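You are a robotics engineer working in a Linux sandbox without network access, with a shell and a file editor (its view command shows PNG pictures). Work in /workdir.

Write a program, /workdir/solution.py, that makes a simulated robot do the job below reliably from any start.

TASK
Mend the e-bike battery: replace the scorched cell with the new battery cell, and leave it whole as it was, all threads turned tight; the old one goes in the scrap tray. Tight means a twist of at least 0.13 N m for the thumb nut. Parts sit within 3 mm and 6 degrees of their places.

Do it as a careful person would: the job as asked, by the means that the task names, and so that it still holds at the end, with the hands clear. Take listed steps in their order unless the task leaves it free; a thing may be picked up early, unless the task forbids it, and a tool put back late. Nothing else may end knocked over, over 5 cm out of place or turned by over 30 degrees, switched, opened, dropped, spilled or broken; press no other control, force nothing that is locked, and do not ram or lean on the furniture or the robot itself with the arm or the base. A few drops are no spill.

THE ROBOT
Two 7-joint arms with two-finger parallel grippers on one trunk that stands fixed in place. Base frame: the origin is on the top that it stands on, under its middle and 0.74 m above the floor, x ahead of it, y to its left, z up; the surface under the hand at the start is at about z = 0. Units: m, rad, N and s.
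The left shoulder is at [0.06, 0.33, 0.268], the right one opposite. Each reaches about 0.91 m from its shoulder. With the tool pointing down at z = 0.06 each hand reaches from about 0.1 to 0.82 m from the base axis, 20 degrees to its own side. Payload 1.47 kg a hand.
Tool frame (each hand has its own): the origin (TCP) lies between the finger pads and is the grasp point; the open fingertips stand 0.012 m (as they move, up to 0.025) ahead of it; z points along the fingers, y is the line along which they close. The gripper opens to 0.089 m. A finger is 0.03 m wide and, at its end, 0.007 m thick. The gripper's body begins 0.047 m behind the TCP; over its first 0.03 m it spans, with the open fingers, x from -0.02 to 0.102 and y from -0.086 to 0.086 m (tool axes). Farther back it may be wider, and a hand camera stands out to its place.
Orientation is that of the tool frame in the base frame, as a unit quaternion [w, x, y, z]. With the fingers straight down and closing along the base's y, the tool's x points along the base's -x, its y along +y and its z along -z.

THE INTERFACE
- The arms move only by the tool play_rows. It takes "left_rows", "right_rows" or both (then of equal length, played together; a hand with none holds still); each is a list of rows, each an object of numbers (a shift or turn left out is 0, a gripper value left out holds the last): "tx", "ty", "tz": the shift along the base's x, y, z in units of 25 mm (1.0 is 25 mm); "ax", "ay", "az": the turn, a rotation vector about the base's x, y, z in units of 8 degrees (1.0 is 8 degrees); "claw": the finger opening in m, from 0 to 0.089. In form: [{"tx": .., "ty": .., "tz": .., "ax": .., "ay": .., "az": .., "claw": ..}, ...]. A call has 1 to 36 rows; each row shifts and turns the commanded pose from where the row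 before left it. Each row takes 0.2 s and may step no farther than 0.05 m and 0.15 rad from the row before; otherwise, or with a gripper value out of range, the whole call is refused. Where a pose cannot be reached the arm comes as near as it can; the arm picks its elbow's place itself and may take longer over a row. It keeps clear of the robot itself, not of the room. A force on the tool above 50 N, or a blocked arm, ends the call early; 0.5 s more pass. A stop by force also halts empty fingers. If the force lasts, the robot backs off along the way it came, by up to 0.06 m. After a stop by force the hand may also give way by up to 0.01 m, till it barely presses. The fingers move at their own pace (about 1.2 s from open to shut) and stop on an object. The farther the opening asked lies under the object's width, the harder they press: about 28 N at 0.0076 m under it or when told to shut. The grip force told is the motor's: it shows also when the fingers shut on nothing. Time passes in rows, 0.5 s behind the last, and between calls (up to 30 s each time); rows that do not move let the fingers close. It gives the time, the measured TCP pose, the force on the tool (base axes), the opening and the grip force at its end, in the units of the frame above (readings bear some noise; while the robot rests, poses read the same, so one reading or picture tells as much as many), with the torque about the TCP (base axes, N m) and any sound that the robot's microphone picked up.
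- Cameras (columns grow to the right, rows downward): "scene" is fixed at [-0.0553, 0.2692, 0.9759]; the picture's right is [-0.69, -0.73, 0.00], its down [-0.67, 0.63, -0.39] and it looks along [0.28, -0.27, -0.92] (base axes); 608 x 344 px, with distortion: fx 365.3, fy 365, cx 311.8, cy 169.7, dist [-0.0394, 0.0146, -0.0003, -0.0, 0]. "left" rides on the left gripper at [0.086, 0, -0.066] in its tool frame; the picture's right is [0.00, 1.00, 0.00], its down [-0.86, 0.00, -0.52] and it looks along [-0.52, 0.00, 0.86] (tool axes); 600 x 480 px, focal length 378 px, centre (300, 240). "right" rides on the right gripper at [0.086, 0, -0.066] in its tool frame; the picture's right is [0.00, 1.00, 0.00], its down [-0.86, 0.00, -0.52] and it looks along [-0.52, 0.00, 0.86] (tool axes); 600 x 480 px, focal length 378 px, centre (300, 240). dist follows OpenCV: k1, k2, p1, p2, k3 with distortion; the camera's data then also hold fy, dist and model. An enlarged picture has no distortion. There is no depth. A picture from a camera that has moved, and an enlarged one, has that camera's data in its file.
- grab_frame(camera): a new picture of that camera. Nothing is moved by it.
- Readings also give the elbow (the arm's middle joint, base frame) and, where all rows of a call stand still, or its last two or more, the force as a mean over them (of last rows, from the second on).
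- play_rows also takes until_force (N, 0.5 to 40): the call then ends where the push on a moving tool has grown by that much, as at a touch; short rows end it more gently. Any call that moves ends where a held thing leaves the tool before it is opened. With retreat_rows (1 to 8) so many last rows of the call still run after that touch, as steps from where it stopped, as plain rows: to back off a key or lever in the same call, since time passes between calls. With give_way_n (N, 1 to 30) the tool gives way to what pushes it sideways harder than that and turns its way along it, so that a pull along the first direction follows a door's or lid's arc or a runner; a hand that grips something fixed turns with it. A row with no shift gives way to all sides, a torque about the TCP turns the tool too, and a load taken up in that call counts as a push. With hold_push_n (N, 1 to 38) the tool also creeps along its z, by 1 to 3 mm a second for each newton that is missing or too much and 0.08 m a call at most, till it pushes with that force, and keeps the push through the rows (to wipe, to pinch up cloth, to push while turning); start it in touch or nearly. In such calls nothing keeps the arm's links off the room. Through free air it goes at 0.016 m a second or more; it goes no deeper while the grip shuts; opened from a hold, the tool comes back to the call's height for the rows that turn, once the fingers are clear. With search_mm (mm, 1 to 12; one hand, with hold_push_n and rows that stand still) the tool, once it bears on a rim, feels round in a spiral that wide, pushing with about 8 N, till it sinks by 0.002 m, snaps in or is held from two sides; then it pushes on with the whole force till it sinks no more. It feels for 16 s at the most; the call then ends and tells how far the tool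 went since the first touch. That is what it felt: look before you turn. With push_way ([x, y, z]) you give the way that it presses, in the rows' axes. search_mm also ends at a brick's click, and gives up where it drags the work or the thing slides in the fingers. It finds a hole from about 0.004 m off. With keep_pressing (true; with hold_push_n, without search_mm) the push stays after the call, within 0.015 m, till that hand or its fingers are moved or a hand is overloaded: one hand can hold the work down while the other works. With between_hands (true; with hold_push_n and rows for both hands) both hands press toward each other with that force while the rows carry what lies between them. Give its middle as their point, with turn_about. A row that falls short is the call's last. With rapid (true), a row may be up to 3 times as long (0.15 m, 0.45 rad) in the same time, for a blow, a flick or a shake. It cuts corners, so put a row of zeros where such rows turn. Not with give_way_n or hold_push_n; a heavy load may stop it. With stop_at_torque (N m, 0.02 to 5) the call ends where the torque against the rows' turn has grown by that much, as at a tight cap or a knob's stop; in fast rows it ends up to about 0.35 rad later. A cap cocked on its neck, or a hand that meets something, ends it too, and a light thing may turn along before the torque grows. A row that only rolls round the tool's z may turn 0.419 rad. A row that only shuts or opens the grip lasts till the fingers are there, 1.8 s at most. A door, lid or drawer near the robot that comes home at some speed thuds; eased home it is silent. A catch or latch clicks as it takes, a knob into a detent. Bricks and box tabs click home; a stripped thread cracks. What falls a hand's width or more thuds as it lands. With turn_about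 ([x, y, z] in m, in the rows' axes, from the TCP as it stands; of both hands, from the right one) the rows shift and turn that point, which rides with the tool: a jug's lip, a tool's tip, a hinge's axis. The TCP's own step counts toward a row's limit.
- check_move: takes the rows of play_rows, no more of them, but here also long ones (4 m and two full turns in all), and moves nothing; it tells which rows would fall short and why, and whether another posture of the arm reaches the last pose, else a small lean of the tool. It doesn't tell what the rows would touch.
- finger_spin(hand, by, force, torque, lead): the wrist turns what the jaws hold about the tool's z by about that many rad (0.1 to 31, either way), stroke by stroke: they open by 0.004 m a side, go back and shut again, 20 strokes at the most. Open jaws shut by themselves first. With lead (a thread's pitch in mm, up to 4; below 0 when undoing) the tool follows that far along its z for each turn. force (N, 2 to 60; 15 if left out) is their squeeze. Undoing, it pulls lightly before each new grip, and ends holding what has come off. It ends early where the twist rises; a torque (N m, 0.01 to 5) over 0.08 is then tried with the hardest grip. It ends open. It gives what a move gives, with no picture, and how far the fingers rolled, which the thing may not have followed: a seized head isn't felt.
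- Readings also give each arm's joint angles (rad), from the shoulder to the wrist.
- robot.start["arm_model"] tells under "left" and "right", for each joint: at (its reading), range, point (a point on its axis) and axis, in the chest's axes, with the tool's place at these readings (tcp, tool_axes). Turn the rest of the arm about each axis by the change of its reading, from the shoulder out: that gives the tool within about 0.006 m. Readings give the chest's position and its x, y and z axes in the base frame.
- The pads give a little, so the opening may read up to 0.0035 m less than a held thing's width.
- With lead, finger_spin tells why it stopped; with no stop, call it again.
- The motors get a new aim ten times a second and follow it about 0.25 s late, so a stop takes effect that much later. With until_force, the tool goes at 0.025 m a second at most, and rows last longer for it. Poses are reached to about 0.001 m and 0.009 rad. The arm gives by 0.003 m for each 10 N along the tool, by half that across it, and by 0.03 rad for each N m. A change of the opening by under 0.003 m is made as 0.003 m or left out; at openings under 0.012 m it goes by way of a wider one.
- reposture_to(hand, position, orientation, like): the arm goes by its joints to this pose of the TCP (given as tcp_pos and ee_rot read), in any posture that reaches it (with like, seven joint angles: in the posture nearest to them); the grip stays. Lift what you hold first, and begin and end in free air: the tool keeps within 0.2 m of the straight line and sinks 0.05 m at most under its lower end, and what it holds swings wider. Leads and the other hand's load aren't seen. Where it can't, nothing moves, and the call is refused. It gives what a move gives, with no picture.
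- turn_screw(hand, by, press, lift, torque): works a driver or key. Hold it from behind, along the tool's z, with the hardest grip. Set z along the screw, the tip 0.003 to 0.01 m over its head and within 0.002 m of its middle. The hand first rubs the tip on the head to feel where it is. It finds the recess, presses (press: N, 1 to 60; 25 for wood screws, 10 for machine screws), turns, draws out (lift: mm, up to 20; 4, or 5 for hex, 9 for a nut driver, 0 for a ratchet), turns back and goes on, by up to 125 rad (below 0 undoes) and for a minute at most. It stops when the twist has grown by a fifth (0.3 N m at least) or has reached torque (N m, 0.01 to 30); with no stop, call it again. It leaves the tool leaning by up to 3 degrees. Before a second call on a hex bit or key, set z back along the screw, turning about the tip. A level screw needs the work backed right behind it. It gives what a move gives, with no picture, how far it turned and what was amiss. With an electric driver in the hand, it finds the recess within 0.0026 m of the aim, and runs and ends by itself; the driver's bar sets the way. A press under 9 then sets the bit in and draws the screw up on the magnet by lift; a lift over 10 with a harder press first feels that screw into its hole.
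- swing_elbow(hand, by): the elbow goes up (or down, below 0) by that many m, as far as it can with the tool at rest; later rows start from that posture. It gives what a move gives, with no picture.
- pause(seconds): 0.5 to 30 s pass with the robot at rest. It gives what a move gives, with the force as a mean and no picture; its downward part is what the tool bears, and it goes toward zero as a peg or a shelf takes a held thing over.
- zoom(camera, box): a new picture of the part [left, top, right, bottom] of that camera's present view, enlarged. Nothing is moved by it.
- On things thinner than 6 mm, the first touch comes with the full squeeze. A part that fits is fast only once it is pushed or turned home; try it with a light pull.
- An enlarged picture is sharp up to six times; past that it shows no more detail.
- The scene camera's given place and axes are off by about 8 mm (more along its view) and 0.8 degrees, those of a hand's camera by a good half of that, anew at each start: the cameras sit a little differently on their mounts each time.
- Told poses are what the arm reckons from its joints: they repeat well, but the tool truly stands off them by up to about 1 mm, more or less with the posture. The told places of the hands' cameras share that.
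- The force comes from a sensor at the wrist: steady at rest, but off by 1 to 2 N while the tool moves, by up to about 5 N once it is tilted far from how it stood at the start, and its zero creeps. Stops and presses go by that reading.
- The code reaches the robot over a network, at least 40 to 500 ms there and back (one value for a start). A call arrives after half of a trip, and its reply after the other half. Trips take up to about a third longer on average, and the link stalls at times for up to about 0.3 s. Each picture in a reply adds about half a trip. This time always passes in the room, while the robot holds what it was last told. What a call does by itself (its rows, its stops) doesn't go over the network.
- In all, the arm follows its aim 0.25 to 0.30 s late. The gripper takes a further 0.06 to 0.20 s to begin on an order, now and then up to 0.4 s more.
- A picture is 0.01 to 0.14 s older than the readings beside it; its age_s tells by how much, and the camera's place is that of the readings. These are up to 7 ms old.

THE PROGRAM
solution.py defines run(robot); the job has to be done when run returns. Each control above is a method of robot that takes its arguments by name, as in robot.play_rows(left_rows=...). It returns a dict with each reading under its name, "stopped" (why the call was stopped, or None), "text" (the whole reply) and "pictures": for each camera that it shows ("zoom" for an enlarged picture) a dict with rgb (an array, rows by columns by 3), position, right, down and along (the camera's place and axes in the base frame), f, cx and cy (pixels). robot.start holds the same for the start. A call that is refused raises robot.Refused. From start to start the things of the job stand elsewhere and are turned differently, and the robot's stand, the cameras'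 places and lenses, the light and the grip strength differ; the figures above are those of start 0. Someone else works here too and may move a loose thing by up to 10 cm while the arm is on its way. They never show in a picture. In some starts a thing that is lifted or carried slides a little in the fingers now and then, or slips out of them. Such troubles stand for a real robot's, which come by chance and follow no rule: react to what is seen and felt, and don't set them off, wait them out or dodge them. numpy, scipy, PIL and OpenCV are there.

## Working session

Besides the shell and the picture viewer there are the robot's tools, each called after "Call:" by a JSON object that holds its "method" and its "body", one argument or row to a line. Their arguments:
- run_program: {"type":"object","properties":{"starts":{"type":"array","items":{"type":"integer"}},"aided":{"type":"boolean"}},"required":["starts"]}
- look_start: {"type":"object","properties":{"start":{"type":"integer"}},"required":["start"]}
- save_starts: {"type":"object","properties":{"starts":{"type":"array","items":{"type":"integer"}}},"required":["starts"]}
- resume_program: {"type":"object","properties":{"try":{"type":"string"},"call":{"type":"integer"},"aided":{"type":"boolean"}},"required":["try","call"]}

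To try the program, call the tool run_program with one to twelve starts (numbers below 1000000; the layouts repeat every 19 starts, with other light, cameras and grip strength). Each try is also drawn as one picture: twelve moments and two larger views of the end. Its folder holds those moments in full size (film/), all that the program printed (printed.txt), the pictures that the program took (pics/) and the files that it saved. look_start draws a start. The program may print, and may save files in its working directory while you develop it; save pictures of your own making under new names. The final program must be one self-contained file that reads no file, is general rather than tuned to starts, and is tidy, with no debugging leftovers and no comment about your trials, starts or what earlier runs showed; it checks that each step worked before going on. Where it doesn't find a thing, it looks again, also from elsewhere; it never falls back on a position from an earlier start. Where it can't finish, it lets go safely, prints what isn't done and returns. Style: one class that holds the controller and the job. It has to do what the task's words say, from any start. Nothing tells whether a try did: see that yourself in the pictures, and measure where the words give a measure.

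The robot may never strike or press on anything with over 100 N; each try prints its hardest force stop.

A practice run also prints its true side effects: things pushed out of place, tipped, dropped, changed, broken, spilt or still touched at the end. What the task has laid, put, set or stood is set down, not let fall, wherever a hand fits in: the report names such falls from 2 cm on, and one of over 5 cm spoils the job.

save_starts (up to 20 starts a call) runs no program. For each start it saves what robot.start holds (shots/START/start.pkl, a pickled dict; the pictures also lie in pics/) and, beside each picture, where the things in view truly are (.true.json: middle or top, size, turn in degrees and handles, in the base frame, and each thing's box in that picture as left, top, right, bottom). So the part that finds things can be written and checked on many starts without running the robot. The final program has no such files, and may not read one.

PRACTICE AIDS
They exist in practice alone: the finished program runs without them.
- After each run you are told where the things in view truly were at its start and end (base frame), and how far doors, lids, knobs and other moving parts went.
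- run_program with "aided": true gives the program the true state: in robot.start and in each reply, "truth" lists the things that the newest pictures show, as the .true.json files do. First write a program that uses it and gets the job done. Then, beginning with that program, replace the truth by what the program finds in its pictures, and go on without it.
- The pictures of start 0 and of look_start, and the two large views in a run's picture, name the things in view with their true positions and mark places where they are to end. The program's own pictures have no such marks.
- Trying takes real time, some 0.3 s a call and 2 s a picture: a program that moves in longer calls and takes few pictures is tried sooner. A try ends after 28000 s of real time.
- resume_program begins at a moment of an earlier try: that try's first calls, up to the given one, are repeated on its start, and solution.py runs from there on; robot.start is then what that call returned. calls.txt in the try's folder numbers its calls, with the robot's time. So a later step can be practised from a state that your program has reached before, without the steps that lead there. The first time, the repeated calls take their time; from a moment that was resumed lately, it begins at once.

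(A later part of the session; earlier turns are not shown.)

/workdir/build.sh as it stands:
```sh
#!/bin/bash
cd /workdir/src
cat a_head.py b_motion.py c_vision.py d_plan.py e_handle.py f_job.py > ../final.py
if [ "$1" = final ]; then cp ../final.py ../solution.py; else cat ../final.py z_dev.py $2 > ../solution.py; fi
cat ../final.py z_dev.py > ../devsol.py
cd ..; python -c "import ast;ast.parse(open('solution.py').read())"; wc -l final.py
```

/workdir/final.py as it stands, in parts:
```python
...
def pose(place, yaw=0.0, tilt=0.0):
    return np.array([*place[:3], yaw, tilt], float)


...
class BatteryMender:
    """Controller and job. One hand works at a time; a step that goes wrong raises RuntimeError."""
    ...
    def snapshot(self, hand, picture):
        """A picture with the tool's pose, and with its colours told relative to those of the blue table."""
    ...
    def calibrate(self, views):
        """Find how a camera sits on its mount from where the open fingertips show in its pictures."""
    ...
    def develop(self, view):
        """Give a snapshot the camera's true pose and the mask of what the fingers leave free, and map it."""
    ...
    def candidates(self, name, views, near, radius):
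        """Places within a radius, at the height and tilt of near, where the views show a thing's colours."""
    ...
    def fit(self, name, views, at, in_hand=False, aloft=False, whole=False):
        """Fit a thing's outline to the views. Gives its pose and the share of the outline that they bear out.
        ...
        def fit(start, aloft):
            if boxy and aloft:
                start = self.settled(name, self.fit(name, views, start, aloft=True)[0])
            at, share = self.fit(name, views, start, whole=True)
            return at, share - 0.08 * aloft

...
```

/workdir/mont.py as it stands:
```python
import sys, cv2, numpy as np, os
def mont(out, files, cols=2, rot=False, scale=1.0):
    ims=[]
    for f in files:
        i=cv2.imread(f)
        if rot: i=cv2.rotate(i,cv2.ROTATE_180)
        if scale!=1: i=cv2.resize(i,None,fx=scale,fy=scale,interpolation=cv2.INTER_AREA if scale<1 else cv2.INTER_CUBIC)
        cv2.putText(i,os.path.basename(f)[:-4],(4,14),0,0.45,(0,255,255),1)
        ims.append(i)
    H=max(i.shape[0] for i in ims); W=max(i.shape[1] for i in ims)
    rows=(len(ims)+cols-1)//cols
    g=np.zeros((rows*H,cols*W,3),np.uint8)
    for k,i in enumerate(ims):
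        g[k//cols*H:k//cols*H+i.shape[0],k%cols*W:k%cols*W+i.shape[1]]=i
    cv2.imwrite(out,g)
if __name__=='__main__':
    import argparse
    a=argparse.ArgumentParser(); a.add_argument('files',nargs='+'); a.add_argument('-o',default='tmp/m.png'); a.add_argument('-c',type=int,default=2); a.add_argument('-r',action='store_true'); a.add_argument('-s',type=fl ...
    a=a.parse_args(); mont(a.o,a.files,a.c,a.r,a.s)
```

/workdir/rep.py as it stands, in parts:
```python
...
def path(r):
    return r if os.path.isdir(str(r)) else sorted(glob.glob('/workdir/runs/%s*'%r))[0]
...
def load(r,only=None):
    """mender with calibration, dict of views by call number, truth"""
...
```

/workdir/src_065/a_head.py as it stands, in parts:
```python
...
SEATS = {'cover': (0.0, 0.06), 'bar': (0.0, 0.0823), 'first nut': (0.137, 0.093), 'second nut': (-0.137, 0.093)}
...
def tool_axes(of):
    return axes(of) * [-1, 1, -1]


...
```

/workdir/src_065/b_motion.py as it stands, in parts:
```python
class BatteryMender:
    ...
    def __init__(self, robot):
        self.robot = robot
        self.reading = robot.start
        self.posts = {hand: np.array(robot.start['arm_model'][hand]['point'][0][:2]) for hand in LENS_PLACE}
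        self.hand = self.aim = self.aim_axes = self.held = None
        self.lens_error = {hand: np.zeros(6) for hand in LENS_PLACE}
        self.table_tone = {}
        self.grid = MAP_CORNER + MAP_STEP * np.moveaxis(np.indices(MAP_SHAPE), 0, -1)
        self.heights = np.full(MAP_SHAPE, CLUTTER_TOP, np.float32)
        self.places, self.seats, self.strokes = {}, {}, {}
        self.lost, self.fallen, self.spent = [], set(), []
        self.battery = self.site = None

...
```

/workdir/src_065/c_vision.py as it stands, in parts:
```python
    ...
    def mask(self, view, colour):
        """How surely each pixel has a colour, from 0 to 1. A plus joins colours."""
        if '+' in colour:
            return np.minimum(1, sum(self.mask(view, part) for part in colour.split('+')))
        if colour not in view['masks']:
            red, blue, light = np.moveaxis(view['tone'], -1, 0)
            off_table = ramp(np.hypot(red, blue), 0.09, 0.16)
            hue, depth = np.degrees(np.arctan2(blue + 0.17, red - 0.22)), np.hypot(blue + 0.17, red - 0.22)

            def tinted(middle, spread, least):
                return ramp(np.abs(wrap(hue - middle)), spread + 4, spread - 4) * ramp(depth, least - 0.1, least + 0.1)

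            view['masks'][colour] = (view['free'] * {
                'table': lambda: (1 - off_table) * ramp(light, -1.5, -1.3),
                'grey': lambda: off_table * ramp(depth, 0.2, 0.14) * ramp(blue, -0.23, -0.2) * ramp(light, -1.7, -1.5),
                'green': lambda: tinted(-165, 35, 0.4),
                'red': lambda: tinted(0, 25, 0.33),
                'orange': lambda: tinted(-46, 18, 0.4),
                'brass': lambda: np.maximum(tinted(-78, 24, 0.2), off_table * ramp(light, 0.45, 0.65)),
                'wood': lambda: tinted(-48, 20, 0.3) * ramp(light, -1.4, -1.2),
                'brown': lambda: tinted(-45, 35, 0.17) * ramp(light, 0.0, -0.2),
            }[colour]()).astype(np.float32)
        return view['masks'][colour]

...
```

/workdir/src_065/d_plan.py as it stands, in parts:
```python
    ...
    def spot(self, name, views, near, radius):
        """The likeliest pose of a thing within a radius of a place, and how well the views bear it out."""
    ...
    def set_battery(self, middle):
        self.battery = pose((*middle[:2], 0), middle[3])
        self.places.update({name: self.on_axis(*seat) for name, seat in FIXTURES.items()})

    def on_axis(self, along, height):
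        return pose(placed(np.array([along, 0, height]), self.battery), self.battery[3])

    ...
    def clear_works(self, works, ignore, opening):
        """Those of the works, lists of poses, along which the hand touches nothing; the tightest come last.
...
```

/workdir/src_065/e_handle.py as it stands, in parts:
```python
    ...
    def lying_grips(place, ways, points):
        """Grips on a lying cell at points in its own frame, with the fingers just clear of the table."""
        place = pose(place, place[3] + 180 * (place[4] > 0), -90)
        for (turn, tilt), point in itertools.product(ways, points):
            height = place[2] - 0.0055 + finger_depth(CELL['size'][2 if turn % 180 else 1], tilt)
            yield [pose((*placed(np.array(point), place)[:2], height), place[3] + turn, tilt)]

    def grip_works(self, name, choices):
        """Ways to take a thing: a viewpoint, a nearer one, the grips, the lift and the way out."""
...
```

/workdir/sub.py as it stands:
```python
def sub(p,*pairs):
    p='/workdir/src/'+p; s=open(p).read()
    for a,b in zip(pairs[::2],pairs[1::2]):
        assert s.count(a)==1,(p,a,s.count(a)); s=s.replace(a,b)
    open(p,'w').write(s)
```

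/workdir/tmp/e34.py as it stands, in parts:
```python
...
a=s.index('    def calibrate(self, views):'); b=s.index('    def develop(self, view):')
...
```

```bash
cd /workdir && cat > tmp/e49.py <<'EOF'
from sub import sub
sub('c_vision.py',
"""                'orange': lambda: tinted(-46, 18, 0.4),
""",
"""                'orange': lambda: tinted(-46, 18, np.maximum(0.55 * ndimage.maximum_filter(depth, 21), 0.25)),
""")
sub('b_motion.py',
"""            self.held = None
            self.lost.append(name)
""",
"""            self.held, self.spent = None, []
            self.lost.append(name)
""")
EOF
PYTHONPATH=. python tmp/e49.py && ./build.sh && timeout 500 python mock.py q 0 7 2>&1 | tail -8; awk 'length > 120' final.py | wc -l
```

```text
1646 final.py
layout 0 The battery is mended.
    [('r', [0.008, 0.227, 0.068, -54.359, 30.0]), ('r', [0.53, -0.36, 0.07, -138.652, 0.0])] 8s
layout 7 The battery is mended.
    [('r', [0.065, 0.16, 0.07, -45.55, 0.0])] 6s
0
```

```bash
cd /workdir && ./build.sh final && rm -rf src_066 && cp -r src src_066 && cp solution.py tmp/final_066.py && python -m pyflakes solution.py 2>&1 | head; tail -5 solution.py
```

```text
1646 final.py
python3.13: No module named pyflakes
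        print('The battery is mended.')


def run(robot):
    BatteryMender(robot).run()
```

Call:
{"method": "run_program", "body": {
  "starts": [362,363,364,365,366,367,368,369,370,371,372,373]
}}

```text
start 362: the program ran to its end; ended at 805 s after 362 calls; force stops 0; side effects: none; picture: runs/066_start362/film.png
truly, at the start (base frame, m): battery cell middle [0.413, 0.312, 0.035], turned 170.0 degrees; battery cover middle [0.275, 0.03, 0.06], turned -90.0 degrees; pack scrap top [0.148, -0.179, 0.004], turned -97.0 degrees; battery leaflet middle [0.585, 0.021, 0.133], turned -100.0 degrees; scrap tray middle [0.148, -0.179, 0.013], turned -97.0 degrees; cell block middle [0.275, 0.36, 0.011], turned -90.0 degrees
truly, at the end (base frame, m): battery cell middle [0.275, 0.042, 0.043], turned 124.0 degrees; battery cover middle [0.275, 0.03, 0.06], turned -90.0 degrees; scorched cell middle [0.148, -0.181, 0.039], turned -121.0 degrees; pack scrap top [0.148, -0.179, 0.004], turned -97.0 degrees
The battery is mended.

start 363: the program ran to its end; ended at 744 s after 371 calls; force stops 0; side effects: none; picture: runs/066_start363/film.png
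truly, at the start (base frame, m): battery cell middle [0.12, -0.036, 0.035], turned -122.0 degrees; battery cover middle [0.275, 0.03, 0.06], turned -90.0 degrees; pack scrap top [0.164, -0.206, 0.004], turned -72.0 degrees; battery leaflet middle [0.512, -0.03, 0.133], turned -79.0 degrees; scrap tray middle [0.164, -0.206, 0.013], turned -72.0 degrees; cell block middle [0.275, 0.36, 0.011], turned -90.0 degrees
truly, at the end (base frame, m): battery cover middle [0.275, 0.03, 0.06], turned -90.0 degrees; scorched cell middle [0.163, -0.209, 0.039], turned 43.0 degrees; pack scrap top [0.164, -0.206, 0.004], turned -72.0 degrees; battery leaflet middle [0.512, -0.03, 0.133], turned -79.0 degrees; scrap tray middle [0.164, -0.206, 0.013], turned -72.0 degrees
The battery is mended.

start 364: the program ran to its end; ended at 989 s after 405 calls; force stops 0; side effects: none; picture: runs/066_start364/film.png
truly, at the start (base frame, m): battery cell middle [0.136, 0.144, 0.035], turned -12.0 degrees; battery cover middle [0.275, 0.13, 0.06], turned -90.0 degrees; pack scrap top [0.337, -0.177, 0.004], turned -66.0 degrees; battery leaflet middle [0.462, 0.264, 0.133], turned -89.0 degrees; scrap tray middle [0.337, -0.177, 0.013], turned -66.0 degrees; cell block middle [0.275, 0.46, 0.011], turned -90.0 degrees
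truly, at the end (base frame, m): battery cell middle [0.275, 0.142, 0.043], turned -48.0 degrees; battery cover middle [0.275, 0.13, 0.06], turned -90.0 degrees; scorched cell middle [0.336, -0.177, 0.039], turned -157.0 degrees; pack scrap top [0.337, -0.177, 0.004], turned -66.0 degrees; scrap tray middle [0.337, -0.177, 0.013], turned -66.0 degrees
The battery is mended.

start 365: the program ran to its end; ended at 876 s after 407 calls; force stops 0; side effects: none; picture: runs/066_start365/film.png
truly, at the start (base frame, m): battery cell middle [0.4, 0.372, 0.035], turned 24.0 degrees; battery cover middle [0.225, 0.18, 0.06], turned -90.0 degrees; pack scrap top [0.341, -0.077, 0.004], turned -94.0 degrees; battery leaflet middle [0.507, 0.091, 0.133], turned -92.0 degrees; cell block middle [0.225, 0.51, 0.011], turned -90.0 degrees; scrap tray middle [0.341, -0.077, 0.013], turned -94.0 degrees
truly, at the end (base frame, m): battery cell middle [0.225, 0.192, 0.043], turned 79.0 degrees; battery cover middle [0.225, 0.18, 0.06], turned -90.0 degrees; scorched cell middle [0.341, -0.076, 0.039], turned -108.0 degrees; pack scrap top [0.341, -0.077, 0.004], turned -94.0 degrees
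The battery is mended.

start 366: the program ran to its end; ended at 1256 s after 481 calls; force stops 0; side effects: none; picture: runs/066_start366/film.png
truly, at the start (base frame, m): battery cell middle [0.366, 0.053, 0.035], turned 165.0 degrees; battery cover middle [0.275, 0.18, 0.06], turned -90.0 degrees; pack scrap top [0.294, -0.145, 0.004], turned -90.0 degrees; battery leaflet middle [0.556, 0.299, 0.133], turned -71.0 degrees; cell block middle [0.275, 0.51, 0.011], turned -90.0 degrees; scrap tray middle [0.294, -0.145, 0.013], turned -90.0 degrees
truly, at the end (base frame, m): 
The battery is mended.

start 367: the program ran to its end; ended at 895 s after 434 calls; force stops 0; side effects: none; picture: runs/066_start367/film.png
truly, at the start (base frame, m): battery cover middle [0.225, 0.18, 0.06], turned -90.0 degrees; pack scrap top [0.165, -0.137, 0.004], turned -108.0 degrees; battery leaflet middle [0.509, 0.139, 0.133], turned -107.0 degrees; cell block middle [0.225, 0.51, 0.011], turned -90.0 degrees
truly, at the end (base frame, m): 
The battery is mended.

start 368: the program ran to its end; ended at 1714 s after 608 calls; force stops 0; side effects: none; picture: runs/066_start368/film.png
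truly, at the start (base frame, m): battery cell middle [0.066, 0.16, 0.035], turned 60.0 degrees; battery cover middle [0.175, 0.13, 0.06], turned -90.0 degrees; pack scrap top [0.142, -0.151, 0.004], turned -112.0 degrees; battery leaflet middle [0.405, 0.244, 0.133], turned -73.0 degrees; cell block middle [0.175, 0.46, 0.011], turned -90.0 degrees
truly, at the end (base frame, m): 
The battery is mended.

start 369: the program ran to its end; ended at 1130 s after 431 calls; force stops 0; side effects: none; picture: runs/066_start369/film.png
truly, at the start (base frame, m): battery cell middle [0.443, 0.303, 0.035], turned 10.0 degrees; battery cover middle [0.275, 0.08, 0.06], turned -90.0 degrees; pack scrap top [0.257, -0.248, 0.004], turned -81.0 degrees; battery leaflet middle [0.483, 0.001, 0.133], turned -92.0 degrees; scrap tray middle [0.257, -0.248, 0.013], turned -81.0 degrees; cell block middle [0.275, 0.41, 0.011], turned -90.0 degrees
truly, at the end (base frame, m): 
The battery is mended.

start 370: the program ran to its end; ended at 633 s after 370 calls; force stops 0; side effects: none; picture: runs/066_start370/film.png
truly, at the start (base frame, m): battery cell middle [0.149, 0.305, 0.035], turned 153.0 degrees; battery cover middle [0.275, 0.13, 0.06], turned -90.0 degrees; pack scrap top [0.143, -0.111, 0.004], turned -57.0 degrees; cell block middle [0.275, 0.46, 0.011], turned -90.0 degrees; battery leaflet middle [0.485, 0.001, 0.133], turned -70.0 degrees
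truly, at the end (base frame, m): 
Stopped because the fingers met something on the way to the new cell. Not done: fit the new cell; put the bar back on; put the second nut back on; put the first nut back on; put the cover back on

start 371: the program ran to its end; ended at 762 s after 365 calls; force stops 0; side effects: none; picture: runs/066_start371/film.png
truly, at the start (base frame, m): battery cell middle [0.211, 0.025, 0.035], turned 41.0 degrees; battery cover middle [0.275, 0.03, 0.06], turned -90.0 degrees; pack scrap top [0.146, -0.098, 0.004], turned 10.0 degrees; battery leaflet middle [0.495, -0.024, 0.133], turned -91.0 degrees; cell block middle [0.275, 0.36, 0.011], turned -90.0 degrees; scrap tray middle [0.146, -0.098, 0.013], turned 10.0 degrees
truly, at the end (base frame, m): battery cell middle [0.275, 0.042, 0.043], turned 20.0 degrees; battery cover middle [0.275, 0.03, 0.06], turned -90.0 degrees; scorched cell middle [0.148, -0.098, 0.039], turned -111.0 degrees; pack scrap top [0.146, -0.098, 0.004], turned 10.0 degrees; battery leaflet middle [0.495, -0.024, 0.133], turned -91.0 degrees
The battery is mended.

start 372: the program ran to its end; ended at 1081 s after 497 calls; force stops 0; side effects: none; picture: runs/066_start372/film.png
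truly, at the start (base frame, m): battery cell middle [0.032, 0.243, 0.035], turned 152.0 degrees; battery cover middle [0.175, 0.13, 0.06], turned -90.0 degrees; pack scrap top [0.105, -0.154, 0.004], turned -126.0 degrees; battery leaflet middle [0.441, 0.091, 0.133], turned -84.0 degrees; cell block middle [0.175, 0.46, 0.011], turned -90.0 degrees
truly, at the end (base frame, m): battery cell middle [0.176, 0.143, 0.043], turned -55.0 degrees; battery cover middle [0.175, 0.13, 0.06], turned -90.0 degrees; scorched cell middle [0.104, -0.156, 0.039], turned -104.0 degrees; pack scrap top [0.105, -0.154, 0.004], turned -126.0 degrees
The battery is mended.

start 373: the program ran to its end; ended at 891 s after 418 calls; force stops 0; side effects: none; picture: runs/066_start373/film.png
truly, at the start (base frame, m): battery cell middle [0.026, 0.244, 0.035], turned 63.0 degrees; battery cover middle [0.225, 0.13, 0.06], turned -90.0 degrees; pack scrap top [0.147, -0.187, 0.004], turned -54.0 degrees; battery leaflet middle [0.508, 0.011, 0.133], turned -101.0 degrees; cell block middle [0.225, 0.46, 0.011], turned -90.0 degrees
truly, at the end (base frame, m): battery cell middle [0.225, 0.142, 0.043], turned -142.0 degrees; battery cover middle [0.225, 0.13, 0.06], turned -90.0 degrees; scorched cell middle [0.147, -0.185, 0.039], turned -121.0 degrees; pack scrap top [0.147, -0.187, 0.004], turned -54.0 degrees
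The battery is mended.
```

View /workdir/runs/066_start370/film.png

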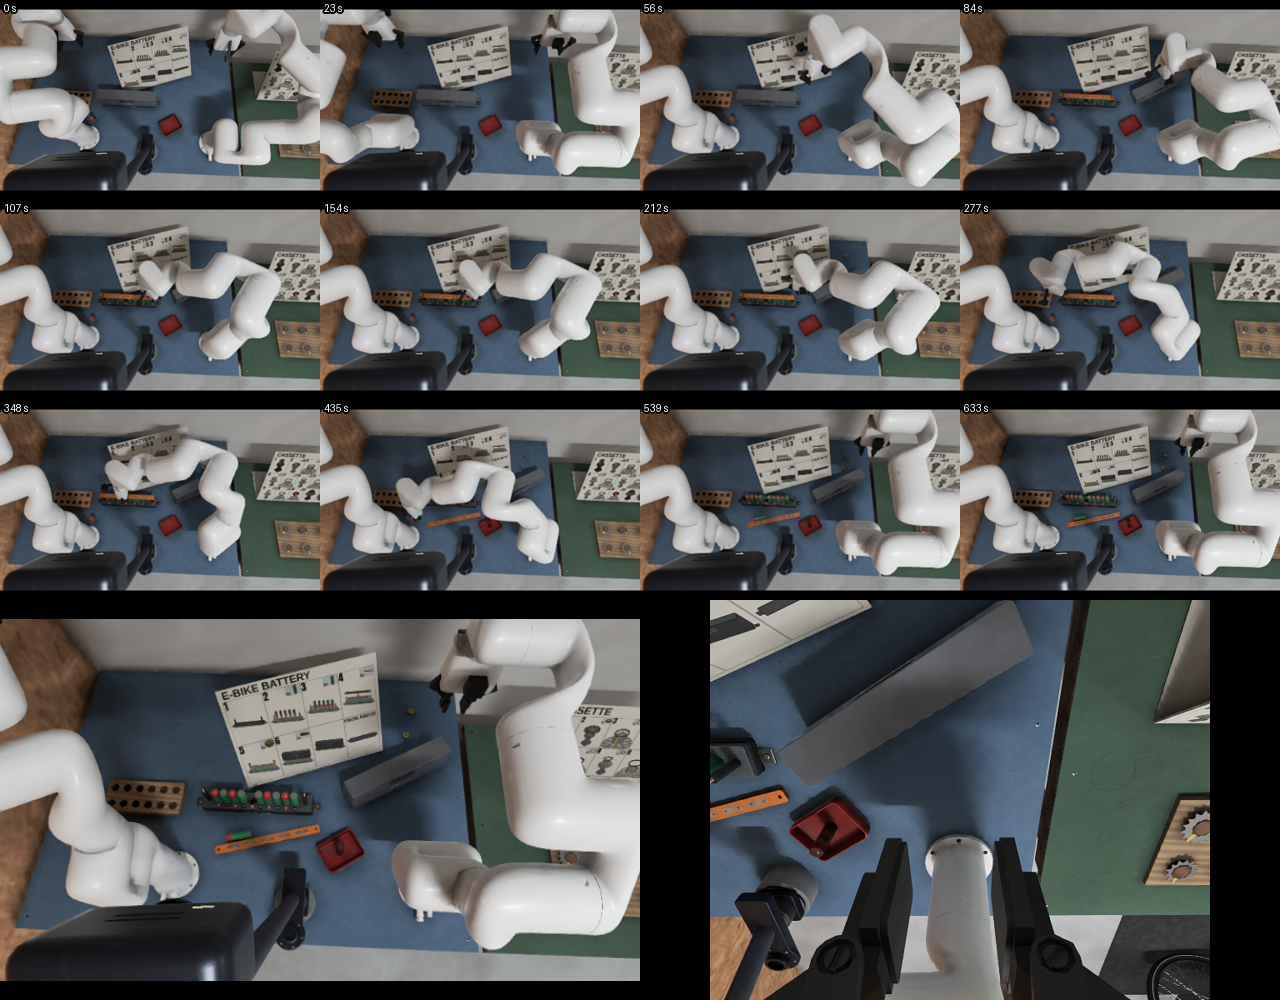

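```bash
cd /workdir; ls runs/066_start370 runs/066_start370/pics | head -80; sed -n 1,3p runs/066_start370/calls.txt | cut -c1-300; sed -n '215,372p' runs/066_start370/calls.txt | cut -c1-170; cat tmp/v6.py
```

```text
runs/066_start370:
calls.txt
film
film.png
pics
printed.txt
solution.py

runs/066_start370/pics:
000_left.json
000_left.png
000_right.json
000_right.png
000_scene.json
000_scene.png
010_left.json
010_left.png
012_left.json
012_left.png
015_left.json
015_left.png
017_left.json
017_left.png
019_left.json
019_left.png
027_right.json
027_right.png
029_right.json
029_right.png
031_right.json
031_right.png
034_right.json
034_right.png
036_right.json
036_right.png
038_right.json
038_right.png
041_right.json
041_right.png
046_right.json
046_right.png
050_right.json
050_right.png
055_right.json
055_right.png
057_right.json
057_right.png
067_right.json
067_right.png
072_right.json
072_right.png
077_right.json
077_right.png
081_right.json
081_right.png
118_right.json
118_right.png
124_right.json
124_right.png
129_right.json
129_right.png
133_right.json
133_right.png
166_right.json
166_right.png
170_right.json
170_right.png
173_right.json
173_right.png
178_right.json
178_right.png
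180_right.json
180_right.png
188_right.json
188_right.png
191_right.json
191_right.png
195_right.json
195_right.png
199_right.json
1 1.1 s play_rows
2 4.7 s reposture_to
3 5.6 s reposture_to
215 437.6 s play_rows
216 437.7 s check_move
217 438.6 s play_rows
218 439.6 s check_move
219 444.6 s play_rows
220 447.1 s play_rows
221 448.3 s play_rows
222 449.6 s play_rows
223 450.6 s play_rows
224 450.8 s grab_frame
225 452.7 s play_rows
226 453.6 s play_rows
227 453.8 s check_move
228 456.2 s play_rows
229 456.4 s grab_frame
230 457.2 s check_move
231 458.1 s play_rows
232 458.2 s grab_frame
233 459.3 s play_rows
234 461.7 s play_rows
235 462.8 s play_rows
236 463.9 s play_rows
237 464.0 s check_move
238 464.9 s play_rows
239 465.1 s check_move
240 469.6 s play_rows
241 470.7 s reposture_to
242 472.0 s play_rows
243 472.9 s play_rows
244 473.1 s check_move
245 477.6 s play_rows
246 477.7 s grab_frame
247 478.4 s check_move
248 479.3 s play_rows
249 479.4 s grab_frame
250 480.5 s play_rows
251 483.0 s play_rows
252 484.3 s play_rows
253 485.3 s play_rows
254 485.5 s check_move
255 486.4 s play_rows
256 486.6 s check_move
257 491.0 s play_rows
258 492.0 s reposture_to
259 493.3 s play_rows
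260 494.2 s play_rows
261 494.3 s check_move
262 498.8 s play_rows
263 498.9 s grab_frame
264 499.6 s check_move
265 500.5 s play_rows
266 500.6 s grab_frame
267 501.7 s play_rows
268 504.1 s play_rows
269 505.2 s play_rows
270 506.3 s play_rows
271 506.5 s check_move
272 511.0 s play_rows
273 512.0 s reposture_to
274 513.4 s play_rows
275 514.2 s play_rows
276 514.6 s check_move
277 515.8 s reposture_to
278 516.8 s reposture_to
279 517.8 s reposture_to
280 518.8 s reposture_to
281 519.8 s reposture_to
282 519.9 s check_move
283 524.4 s play_rows
284 524.5 s grab_frame
285 525.3 s check_move
286 526.2 s play_rows
287 526.3 s grab_frame
288 527.3 s play_rows
289 529.8 s play_rows
290 530.9 s play_rows
291 531.9 s play_rows
292 532.1 s check_move
293 533.0 s play_rows
294 533.1 s check_move
295 537.6 s play_rows
296 539.1 s reposture_to
297 540.4 s play_rows
298 541.3 s play_rows
299 541.5 s check_move
300 542.7 s reposture_to
301 543.7 s reposture_to
302 544.7 s reposture_to
303 545.7 s reposture_to
304 546.7 s reposture_to
305 546.8 s check_move
306 551.1 s play_rows
307 551.2 s grab_frame
308 552.1 s check_move
309 552.9 s play_rows
310 553.1 s grab_frame
311 554.2 s play_rows
312 556.6 s play_rows
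313 558.1 s play_rows
314 559.2 s play_rows
315 559.3 s check_move
316 560.2 s play_rows
317 560.4 s check_move
318 564.7 s play_rows
319 566.1 s reposture_to
320 567.2 s play_rows
321 568.1 s play_rows
322 568.3 s check_move
323 569.6 s reposture_to
324 570.6 s reposture_to
325 571.7 s reposture_to
326 572.6 s reposture_to
327 573.6 s reposture_to
328 573.8 s check_move
329 578.0 s play_rows
330 578.2 s grab_frame
331 579.0 s check_move
332 579.9 s play_rows
333 580.0 s grab_frame
334 581.1 s play_rows
335 583.5 s play_rows
336 584.6 s play_rows
337 585.7 s play_rows
338 585.9 s check_move
339 590.1 s play_rows
340 591.6 s reposture_to
341 592.9 s play_rows
342 593.8 s play_rows
343 594.0 s check_move
344 598.7 s play_rows
345 598.8 s grab_frame
346 599.6 s check_move
347 600.5 s play_rows
348 600.7 s grab_frame
349 601.8 s play_rows
350 604.2 s play_rows
351 605.3 s play_rows
352 606.5 s play_rows
353 606.7 s check_move
354 611.4 s play_rows
355 612.3 s reposture_to
356 613.7 s play_rows
357 614.6 s play_rows
358 614.8 s check_move
359 619.5 s play_rows
360 619.6 s grab_frame
361 620.4 s check_move
362 621.3 s play_rows
363 621.5 s grab_frame
364 622.5 s play_rows
365 625.1 s play_rows
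366 625.2 s check_move
367 626.1 s play_rows
368 626.3 s check_move
369 631.4 s play_rows
370 632.5 s reposture_to
"""v6.py run:call ...: the first picture at or after a call"""
import sys; sys.path.insert(0,'/workdir')
from rep import *
ims=[]
for a in sys.argv[1:]:
    r,n=a.split(':'); n=int(n); it=records(r); next(it)
    for k,(name,arg,rep) in enumerate(it,1):
        if k>=n and name=='grab_frame':
            im=rep['pictures'][arg['camera']]['rgb'][...,::-1].copy(); cv2.putText(im,'%s:%d'%(r[-3:],k),(5,24),0,.8,(0,255,255),2); ims.append(im); break
mont(ims,4,0.66)
```

```bash
cd /workdir && python - <<'EOF'
import cv2, glob, numpy as np
from mont import *
fs=sorted(glob.glob('runs/066_start370/pics/*_right.png'))
print([f.split('/')[-1][:3] for f in fs])
ims=[]
for f in fs:
    n=int(f.split('/')[-1][:3])
    if 205<=n<=270:
        im=cv2.imread(f); cv2.putText(im,str(n),(5,24),0,.8,(0,255,255),2); ims.append(im)
mont(ims,4,0.66)
EOF
sed -n '205,216p' runs/066_start370/calls.txt | cut -c1-170; grep -n -i "stop\|left the" runs/066_start370/calls.txt | cut -c1-200 | head; cat runs/066_start370/pics/232_right.json
```

```text
['000', '027', '029', '031', '034', '036', '038', '041', '046', '050', '055', '057', '067', '072', '077', '081', '118', '124', '129', '133', '166', '170', '173', '178', '180', '188', '191', '195', '199', '207', '209', '214', '224', '225', '243', '246', '261', '266', '269', '284', '287', '302', '305', '324', '327', '348', '351', '372', '375', '388', '391', '403', '406']
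205 424.1 s check_move
206 428.8 s play_rows
207 429.0 s grab_frame
208 429.3 s check_move
209 430.3 s play_rows
210 430.5 s grab_frame
211 431.5 s play_rows
212 433.8 s play_rows
213 435.3 s play_rows
214 436.3 s play_rows
215 437.6 s play_rows
216 437.7 s check_moveTraceback (most recent call last):
  File "<stdin>", line 10, in <module>
  File "/workdir/mont.py", line 4, in mont
    for f in files:
             ^^^^^
TypeError: 'int' object is not iterable
cat: runs/066_start370/pics/232_right.json: No such file or directory
```

View /workdir/tmp/a.png

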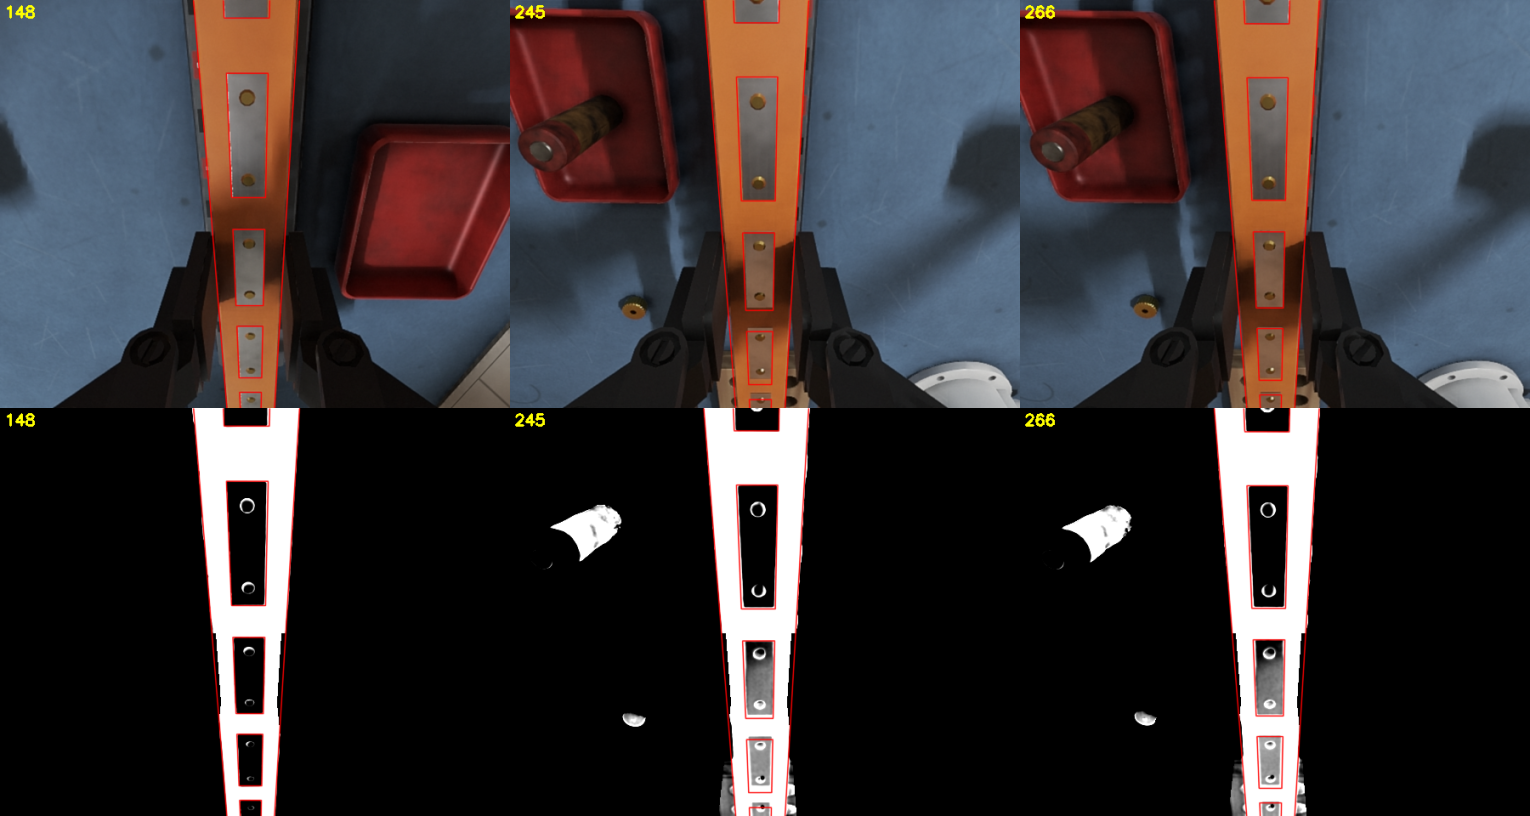

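```bash
cd /workdir && cat > tmp/v7.py <<'EOF'
"""v7.py run lo hi: hand pictures of a try with numbers from lo to hi"""
import sys, glob, cv2, numpy as np
fs=sorted(glob.glob('/workdir/runs/*%s/pics/*_right.png'%sys.argv[1])+glob.glob('/workdir/runs/*%s/pics/*_left.png'%sys.argv[1]))
ims=[]
for f in fs:
    n=int(f.split('/')[-1].split('_')[0])
    if int(sys.argv[2])<=n<=int(sys.argv[3]):
        im=cv2.imread(f); cv2.putText(im,str(n),(5,24),0,.8,(0,255,255),2); ims.append(cv2.resize(im,None,fx=.66,fy=.66,interpolation=cv2.INTER_AREA))
while len(ims)%4: ims.append(ims[0]*0)
cv2.imwrite('/workdir/tmp/a.png',np.vstack([np.hstack(ims[i:i+4]) for i in range(0,len(ims),4)]))
EOF
python tmp/v7.py 066_start370 214 330; cat runs/066_start370/pics/269_right.json
```

```text
{"position": [0.1546, 0.2767, 0.1364], "right": [0.9785, 0.2062, 0.0008], "down": [0.1761, -0.8377, 0.5169], "along": [0.1072, -0.5056, -0.856], "f": 378.0, "cx": 300.0, "cy": 240.0, "age_s": 0.021}
```

View /workdir/tmp/a.png

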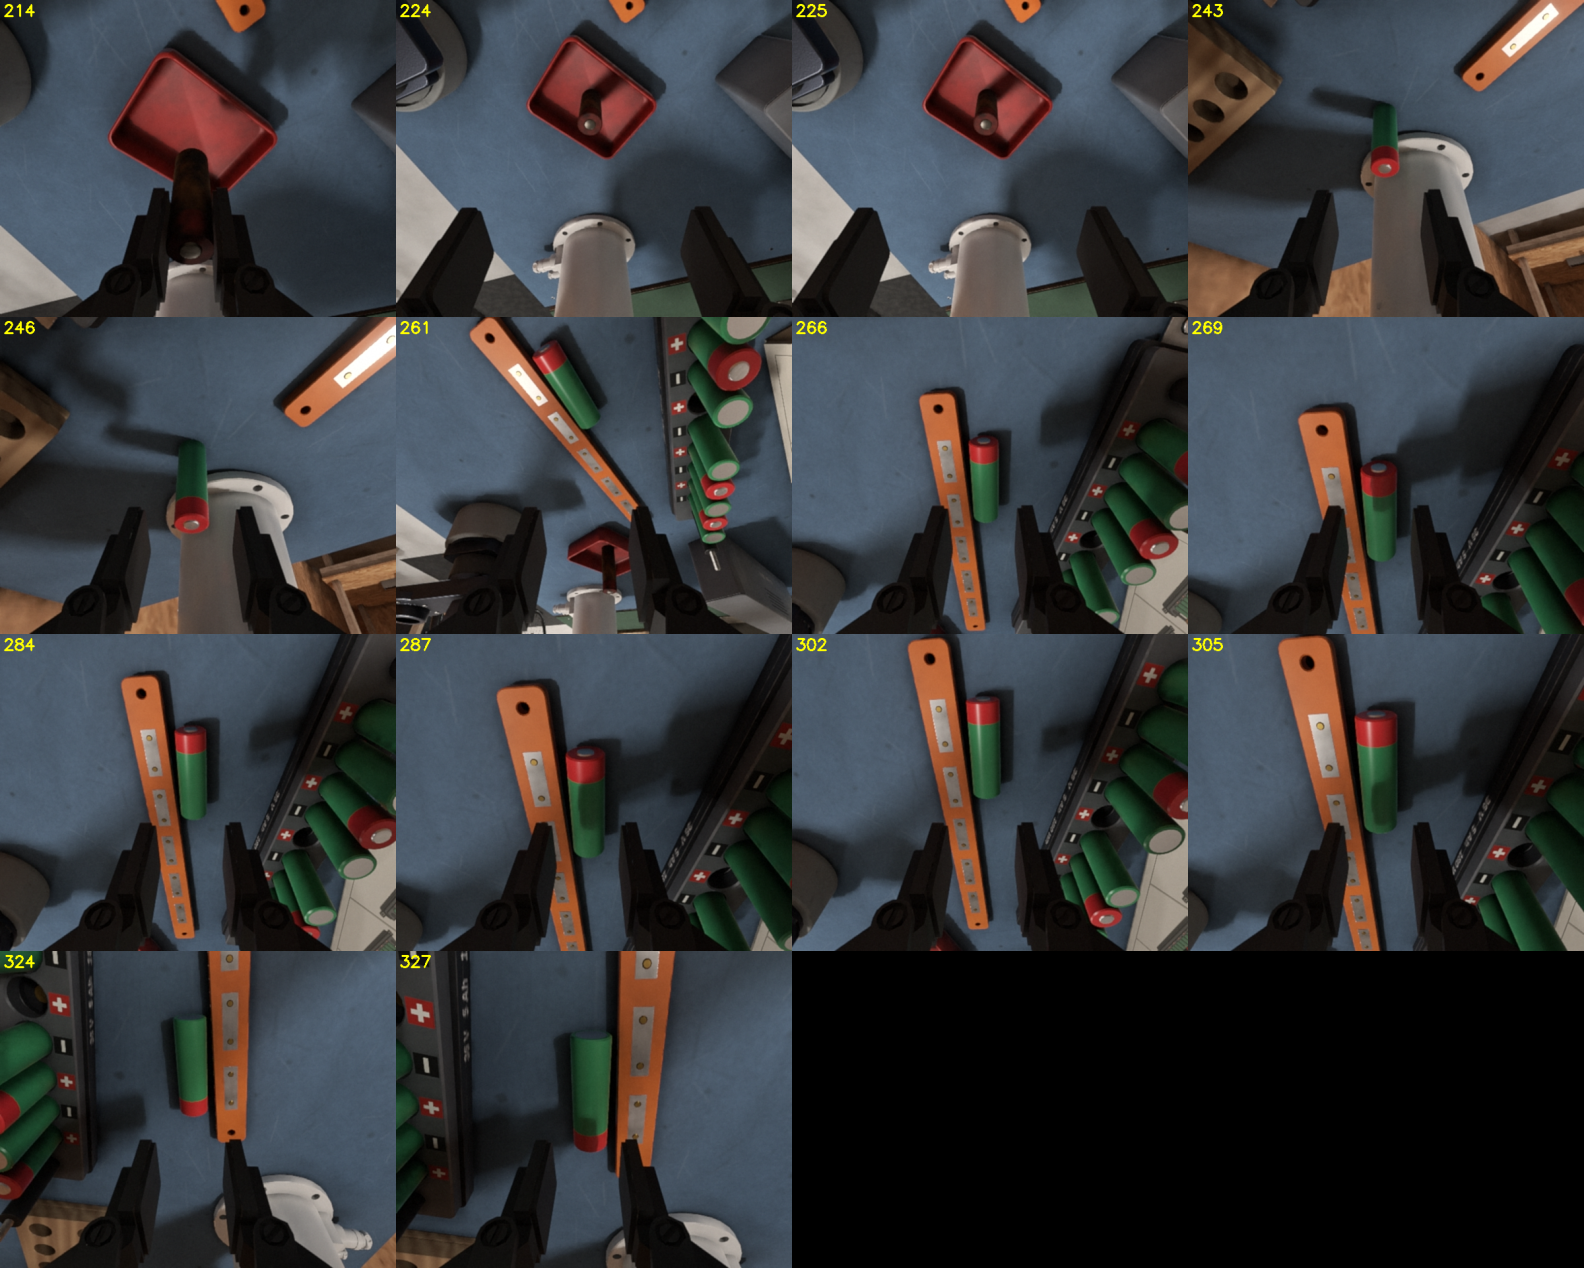

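```bash
cd /workdir && cat > tmp/p370.py <<'EOF'
import sys, json, glob, types; sys.path.insert(0,'/workdir')
import numpy as np, cv2
import importlib.util
spec=importlib.util.spec_from_file_location('fin','/workdir/final.py'); F=importlib.util.module_from_spec(spec); spec.loader.exec_module(F)
np.set_printoptions(precision=4,suppress=True)
import pickle
st=pickle.load(open(sorted(glob.glob('/workdir/shots/*/start.pkl'))[0],'rb'))
m=F.BatteryMender(types.SimpleNamespace(start=st)); m.reading=dict(st)
def shot(n,w=0.089):
    f='/workdir/runs/066_start370/pics/%03d_right'%n
    j={k:np.array(v) for k,v in json.load(open(f+'.json')).items()}; j['rgb']=cv2.imread(f+'.png')[...,::-1].copy()
    m.reading['right_grip_width']=w
    return m.snapshot('right',j)
sh=[shot(n) for n in (0,27,29,31,34,36,38,41)]; m.calibrate(sh); print(m.lens_error['right'])
for n,w in ((180,.045),(188,.042),(191,.042),(214,.02),(224,.089),(243,.042),(246,.042),(261,.04),(266,.032),(269,.032),(284,.032),(324,.032),(403,.032)):
    v=m.develop(shot(n,w))
    rest=F.pose((0.14,0.13,0.00425),-100)
    c=list(m.candidates('bar',[v],rest,0.2))
    r=[m.fit('bar',[v],s,whole=True) for s in c]
    print(n, max(r,key=lambda x:x[1]) if r else None)
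    if n>=261:
        c=list(m.candidates('new cell',[v],F.pose((0.16,0.2,0.0105),0,-90),0.1)); print('    cell',m.fit('new cell',[v],c[0],whole=True))
EOF
python tmp/p370.py; python tmp/v7.py 066_start370 173 224
```

```text
[ 0.0032  0.0005 -0.0004 -0.0002  0.0023  0.0049]
180 (array([  0.2938,   0.0907,   0.0043, -89.9115,   0.    ]), np.float64(0.2564102564102564))
188 (array([  0.1707,   0.0905,   0.0043, -74.6833,   0.    ]), np.float64(0.0))
191 (array([  0.1732,   0.0915,   0.0043, -74.9847,   0.    ]), np.float64(0.6666666666666666))
214 None
224 None
243 None
246 None
261 (array([  0.1711,   0.0905,   0.0043, -74.6202,   0.    ]), np.float64(0.865546218487395))
    cell (array([  0.1771,   0.1729,   0.0105, -77.9797, -90.    ]), np.float64(0.8214285714285714))
266 (array([  0.1711,   0.0901,   0.0043, -74.6956,   0.    ]), np.float64(0.8478260869565217))
    cell (array([  0.1771,   0.1726,   0.0105, -78.487 , -90.    ]), np.float64(0.7678571428571429))
269 (array([  0.1706,   0.0897,   0.0043, -74.7278,   0.    ]), np.float64(0.75))
    cell (array([  0.1767,   0.1727,   0.0105, -77.7246, -90.    ]), np.float64(0.8839285714285714))
284 (array([  0.1708,   0.0909,   0.0043, -74.6566,   0.    ]), np.float64(0.5833333333333334))
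    cell (array([  0.1773,   0.1728,   0.0105, -78.7121, -90.    ]), np.float64(0.7857142857142857))
324 (array([  0.1703,   0.0904,   0.0043, -74.7618,   0.    ]), np.float64(0.75))
    cell (array([  0.1769,   0.1711,   0.0105, -76.4211, -90.    ]), np.float64(0.7857142857142857))
403 (array([  0.1699,   0.0919,   0.0043, -74.5526,   0.    ]), np.float64(0.9834983498349835))
    cell (array([  0.1769,   0.1728,   0.0105, -77.8331, -90.    ]), np.float64(0.7321428571428571))
```

View /workdir/tmp/a.png

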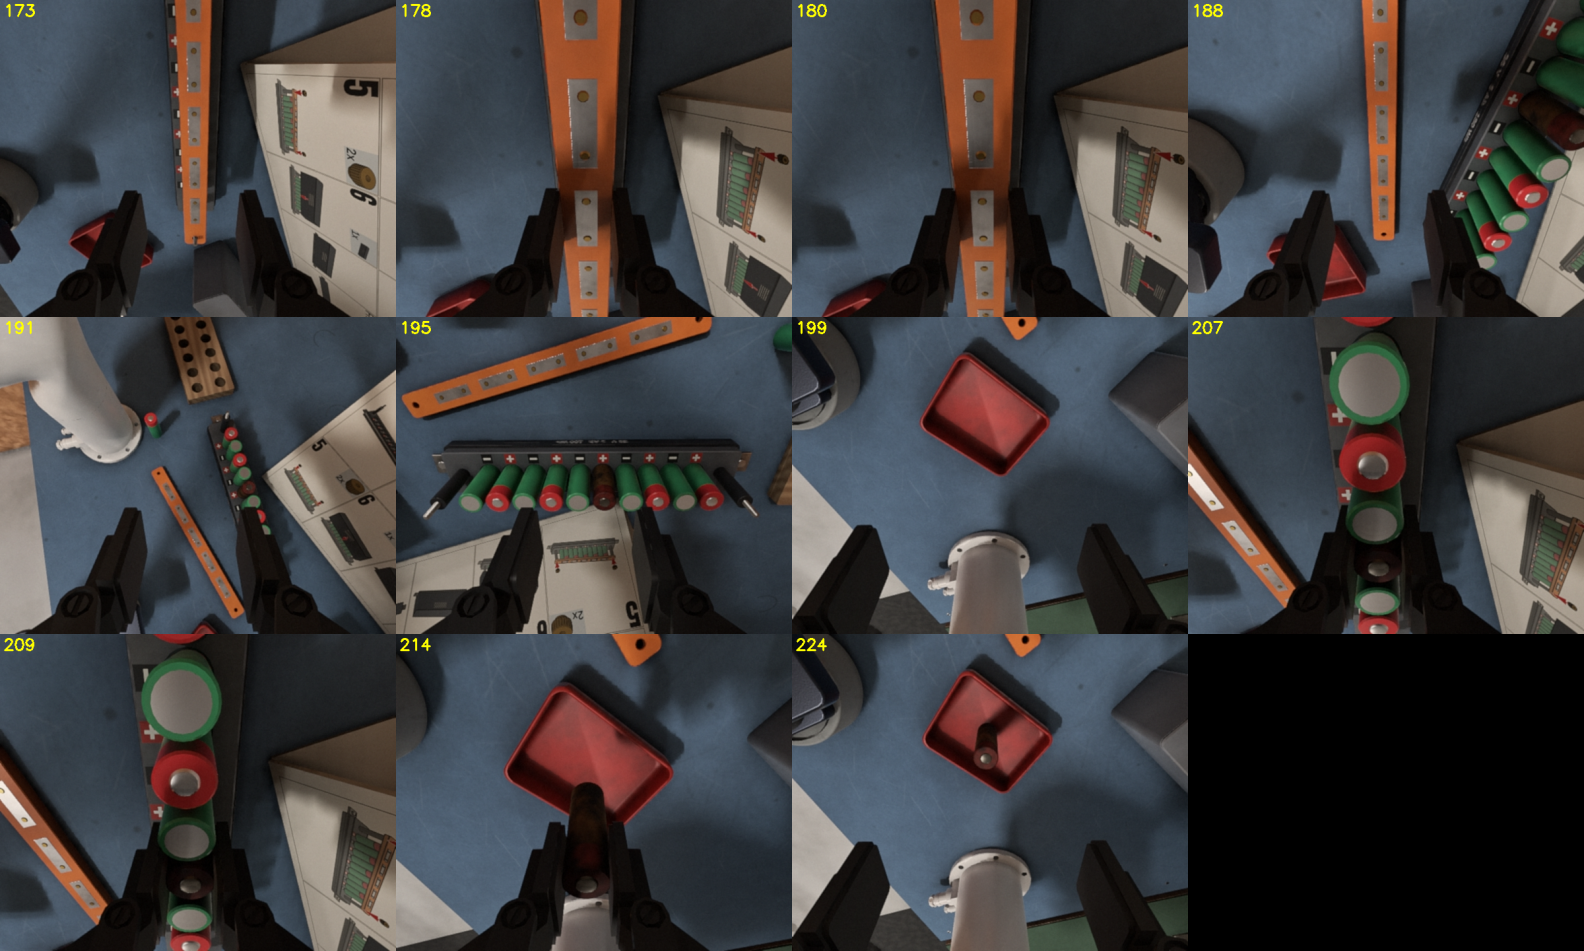

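```bash
cd /workdir && cat > tmp/p370b.py <<'EOF'
exec(open('/workdir/tmp/p370.py').read().split("for n,w in")[0])
m.hand='right'
m.heights[:]=0
m.set_battery(F.pose((0.275,0.13,0),-90))
m.seats={'bar':m.on_axis(*F.SEATS['bar']),'cover':m.on_axis(*F.SEATS['cover'])}
m.places['bar']=F.pose((0.171,0.09,0.0045),-75)
m.places['tray']=F.pose((0.143,-0.111,0.013),-57)
near=m.places['bar']
v188=m.develop(shot(188,.045)); v191=m.develop(shot(191,.045)); 
print(m.spot('bar',[v188],near,0.14))
print(m.spot('bar',[v191],near,0.3))
m.heights[:]=0
m.places['new cell']=F.pose((0.177,0.1727,0.0105),-78,-90)
m.seats['new cell']=m.on_axis(0.012,0.043)
m.aim=F.pose((0.2,0.2,0.15),100); m.aim_axes=F.tool_axes(m.aim)
for *style,opening in F.LYING_GRIPS:
    ws=list(m.clear_works(m.grip_works('new cell',m.lying_grips(m.places['new cell'],*style)),('new cell',),opening))
    print(opening,len(ws),[w[2] for w in ws[:4]])
ims=[(m.mask(v,'orange')*255).astype(np.uint8) for v in (v188,v191)]
cv2.imwrite('/workdir/tmp/a.png',np.hstack(ims))
EOF
python tmp/p370b.py
```

```text
[ 0.0032  0.0005 -0.0004 -0.0002  0.0023  0.0049]
(None, 0)
(array([  0.2218,  -0.0939,   0.0043, -75.7626,   0.    ]), np.float64(0.6521739130434783))
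0.032 0 []
0.032 0 []
0.089 19 [array([ 0.177 ,  0.1727,  0.0232, 12.    ,  0.    ]), array([ 0.1897,  0.1754,  0.0232, 12.    ,  0.    ]), array([ 0.1643,  0.17  ,  0.0232, 12.    ,  0.    ]), array([ 0.177 ,  0.1727,  0.0264, 12.    , 15.    ])]
```

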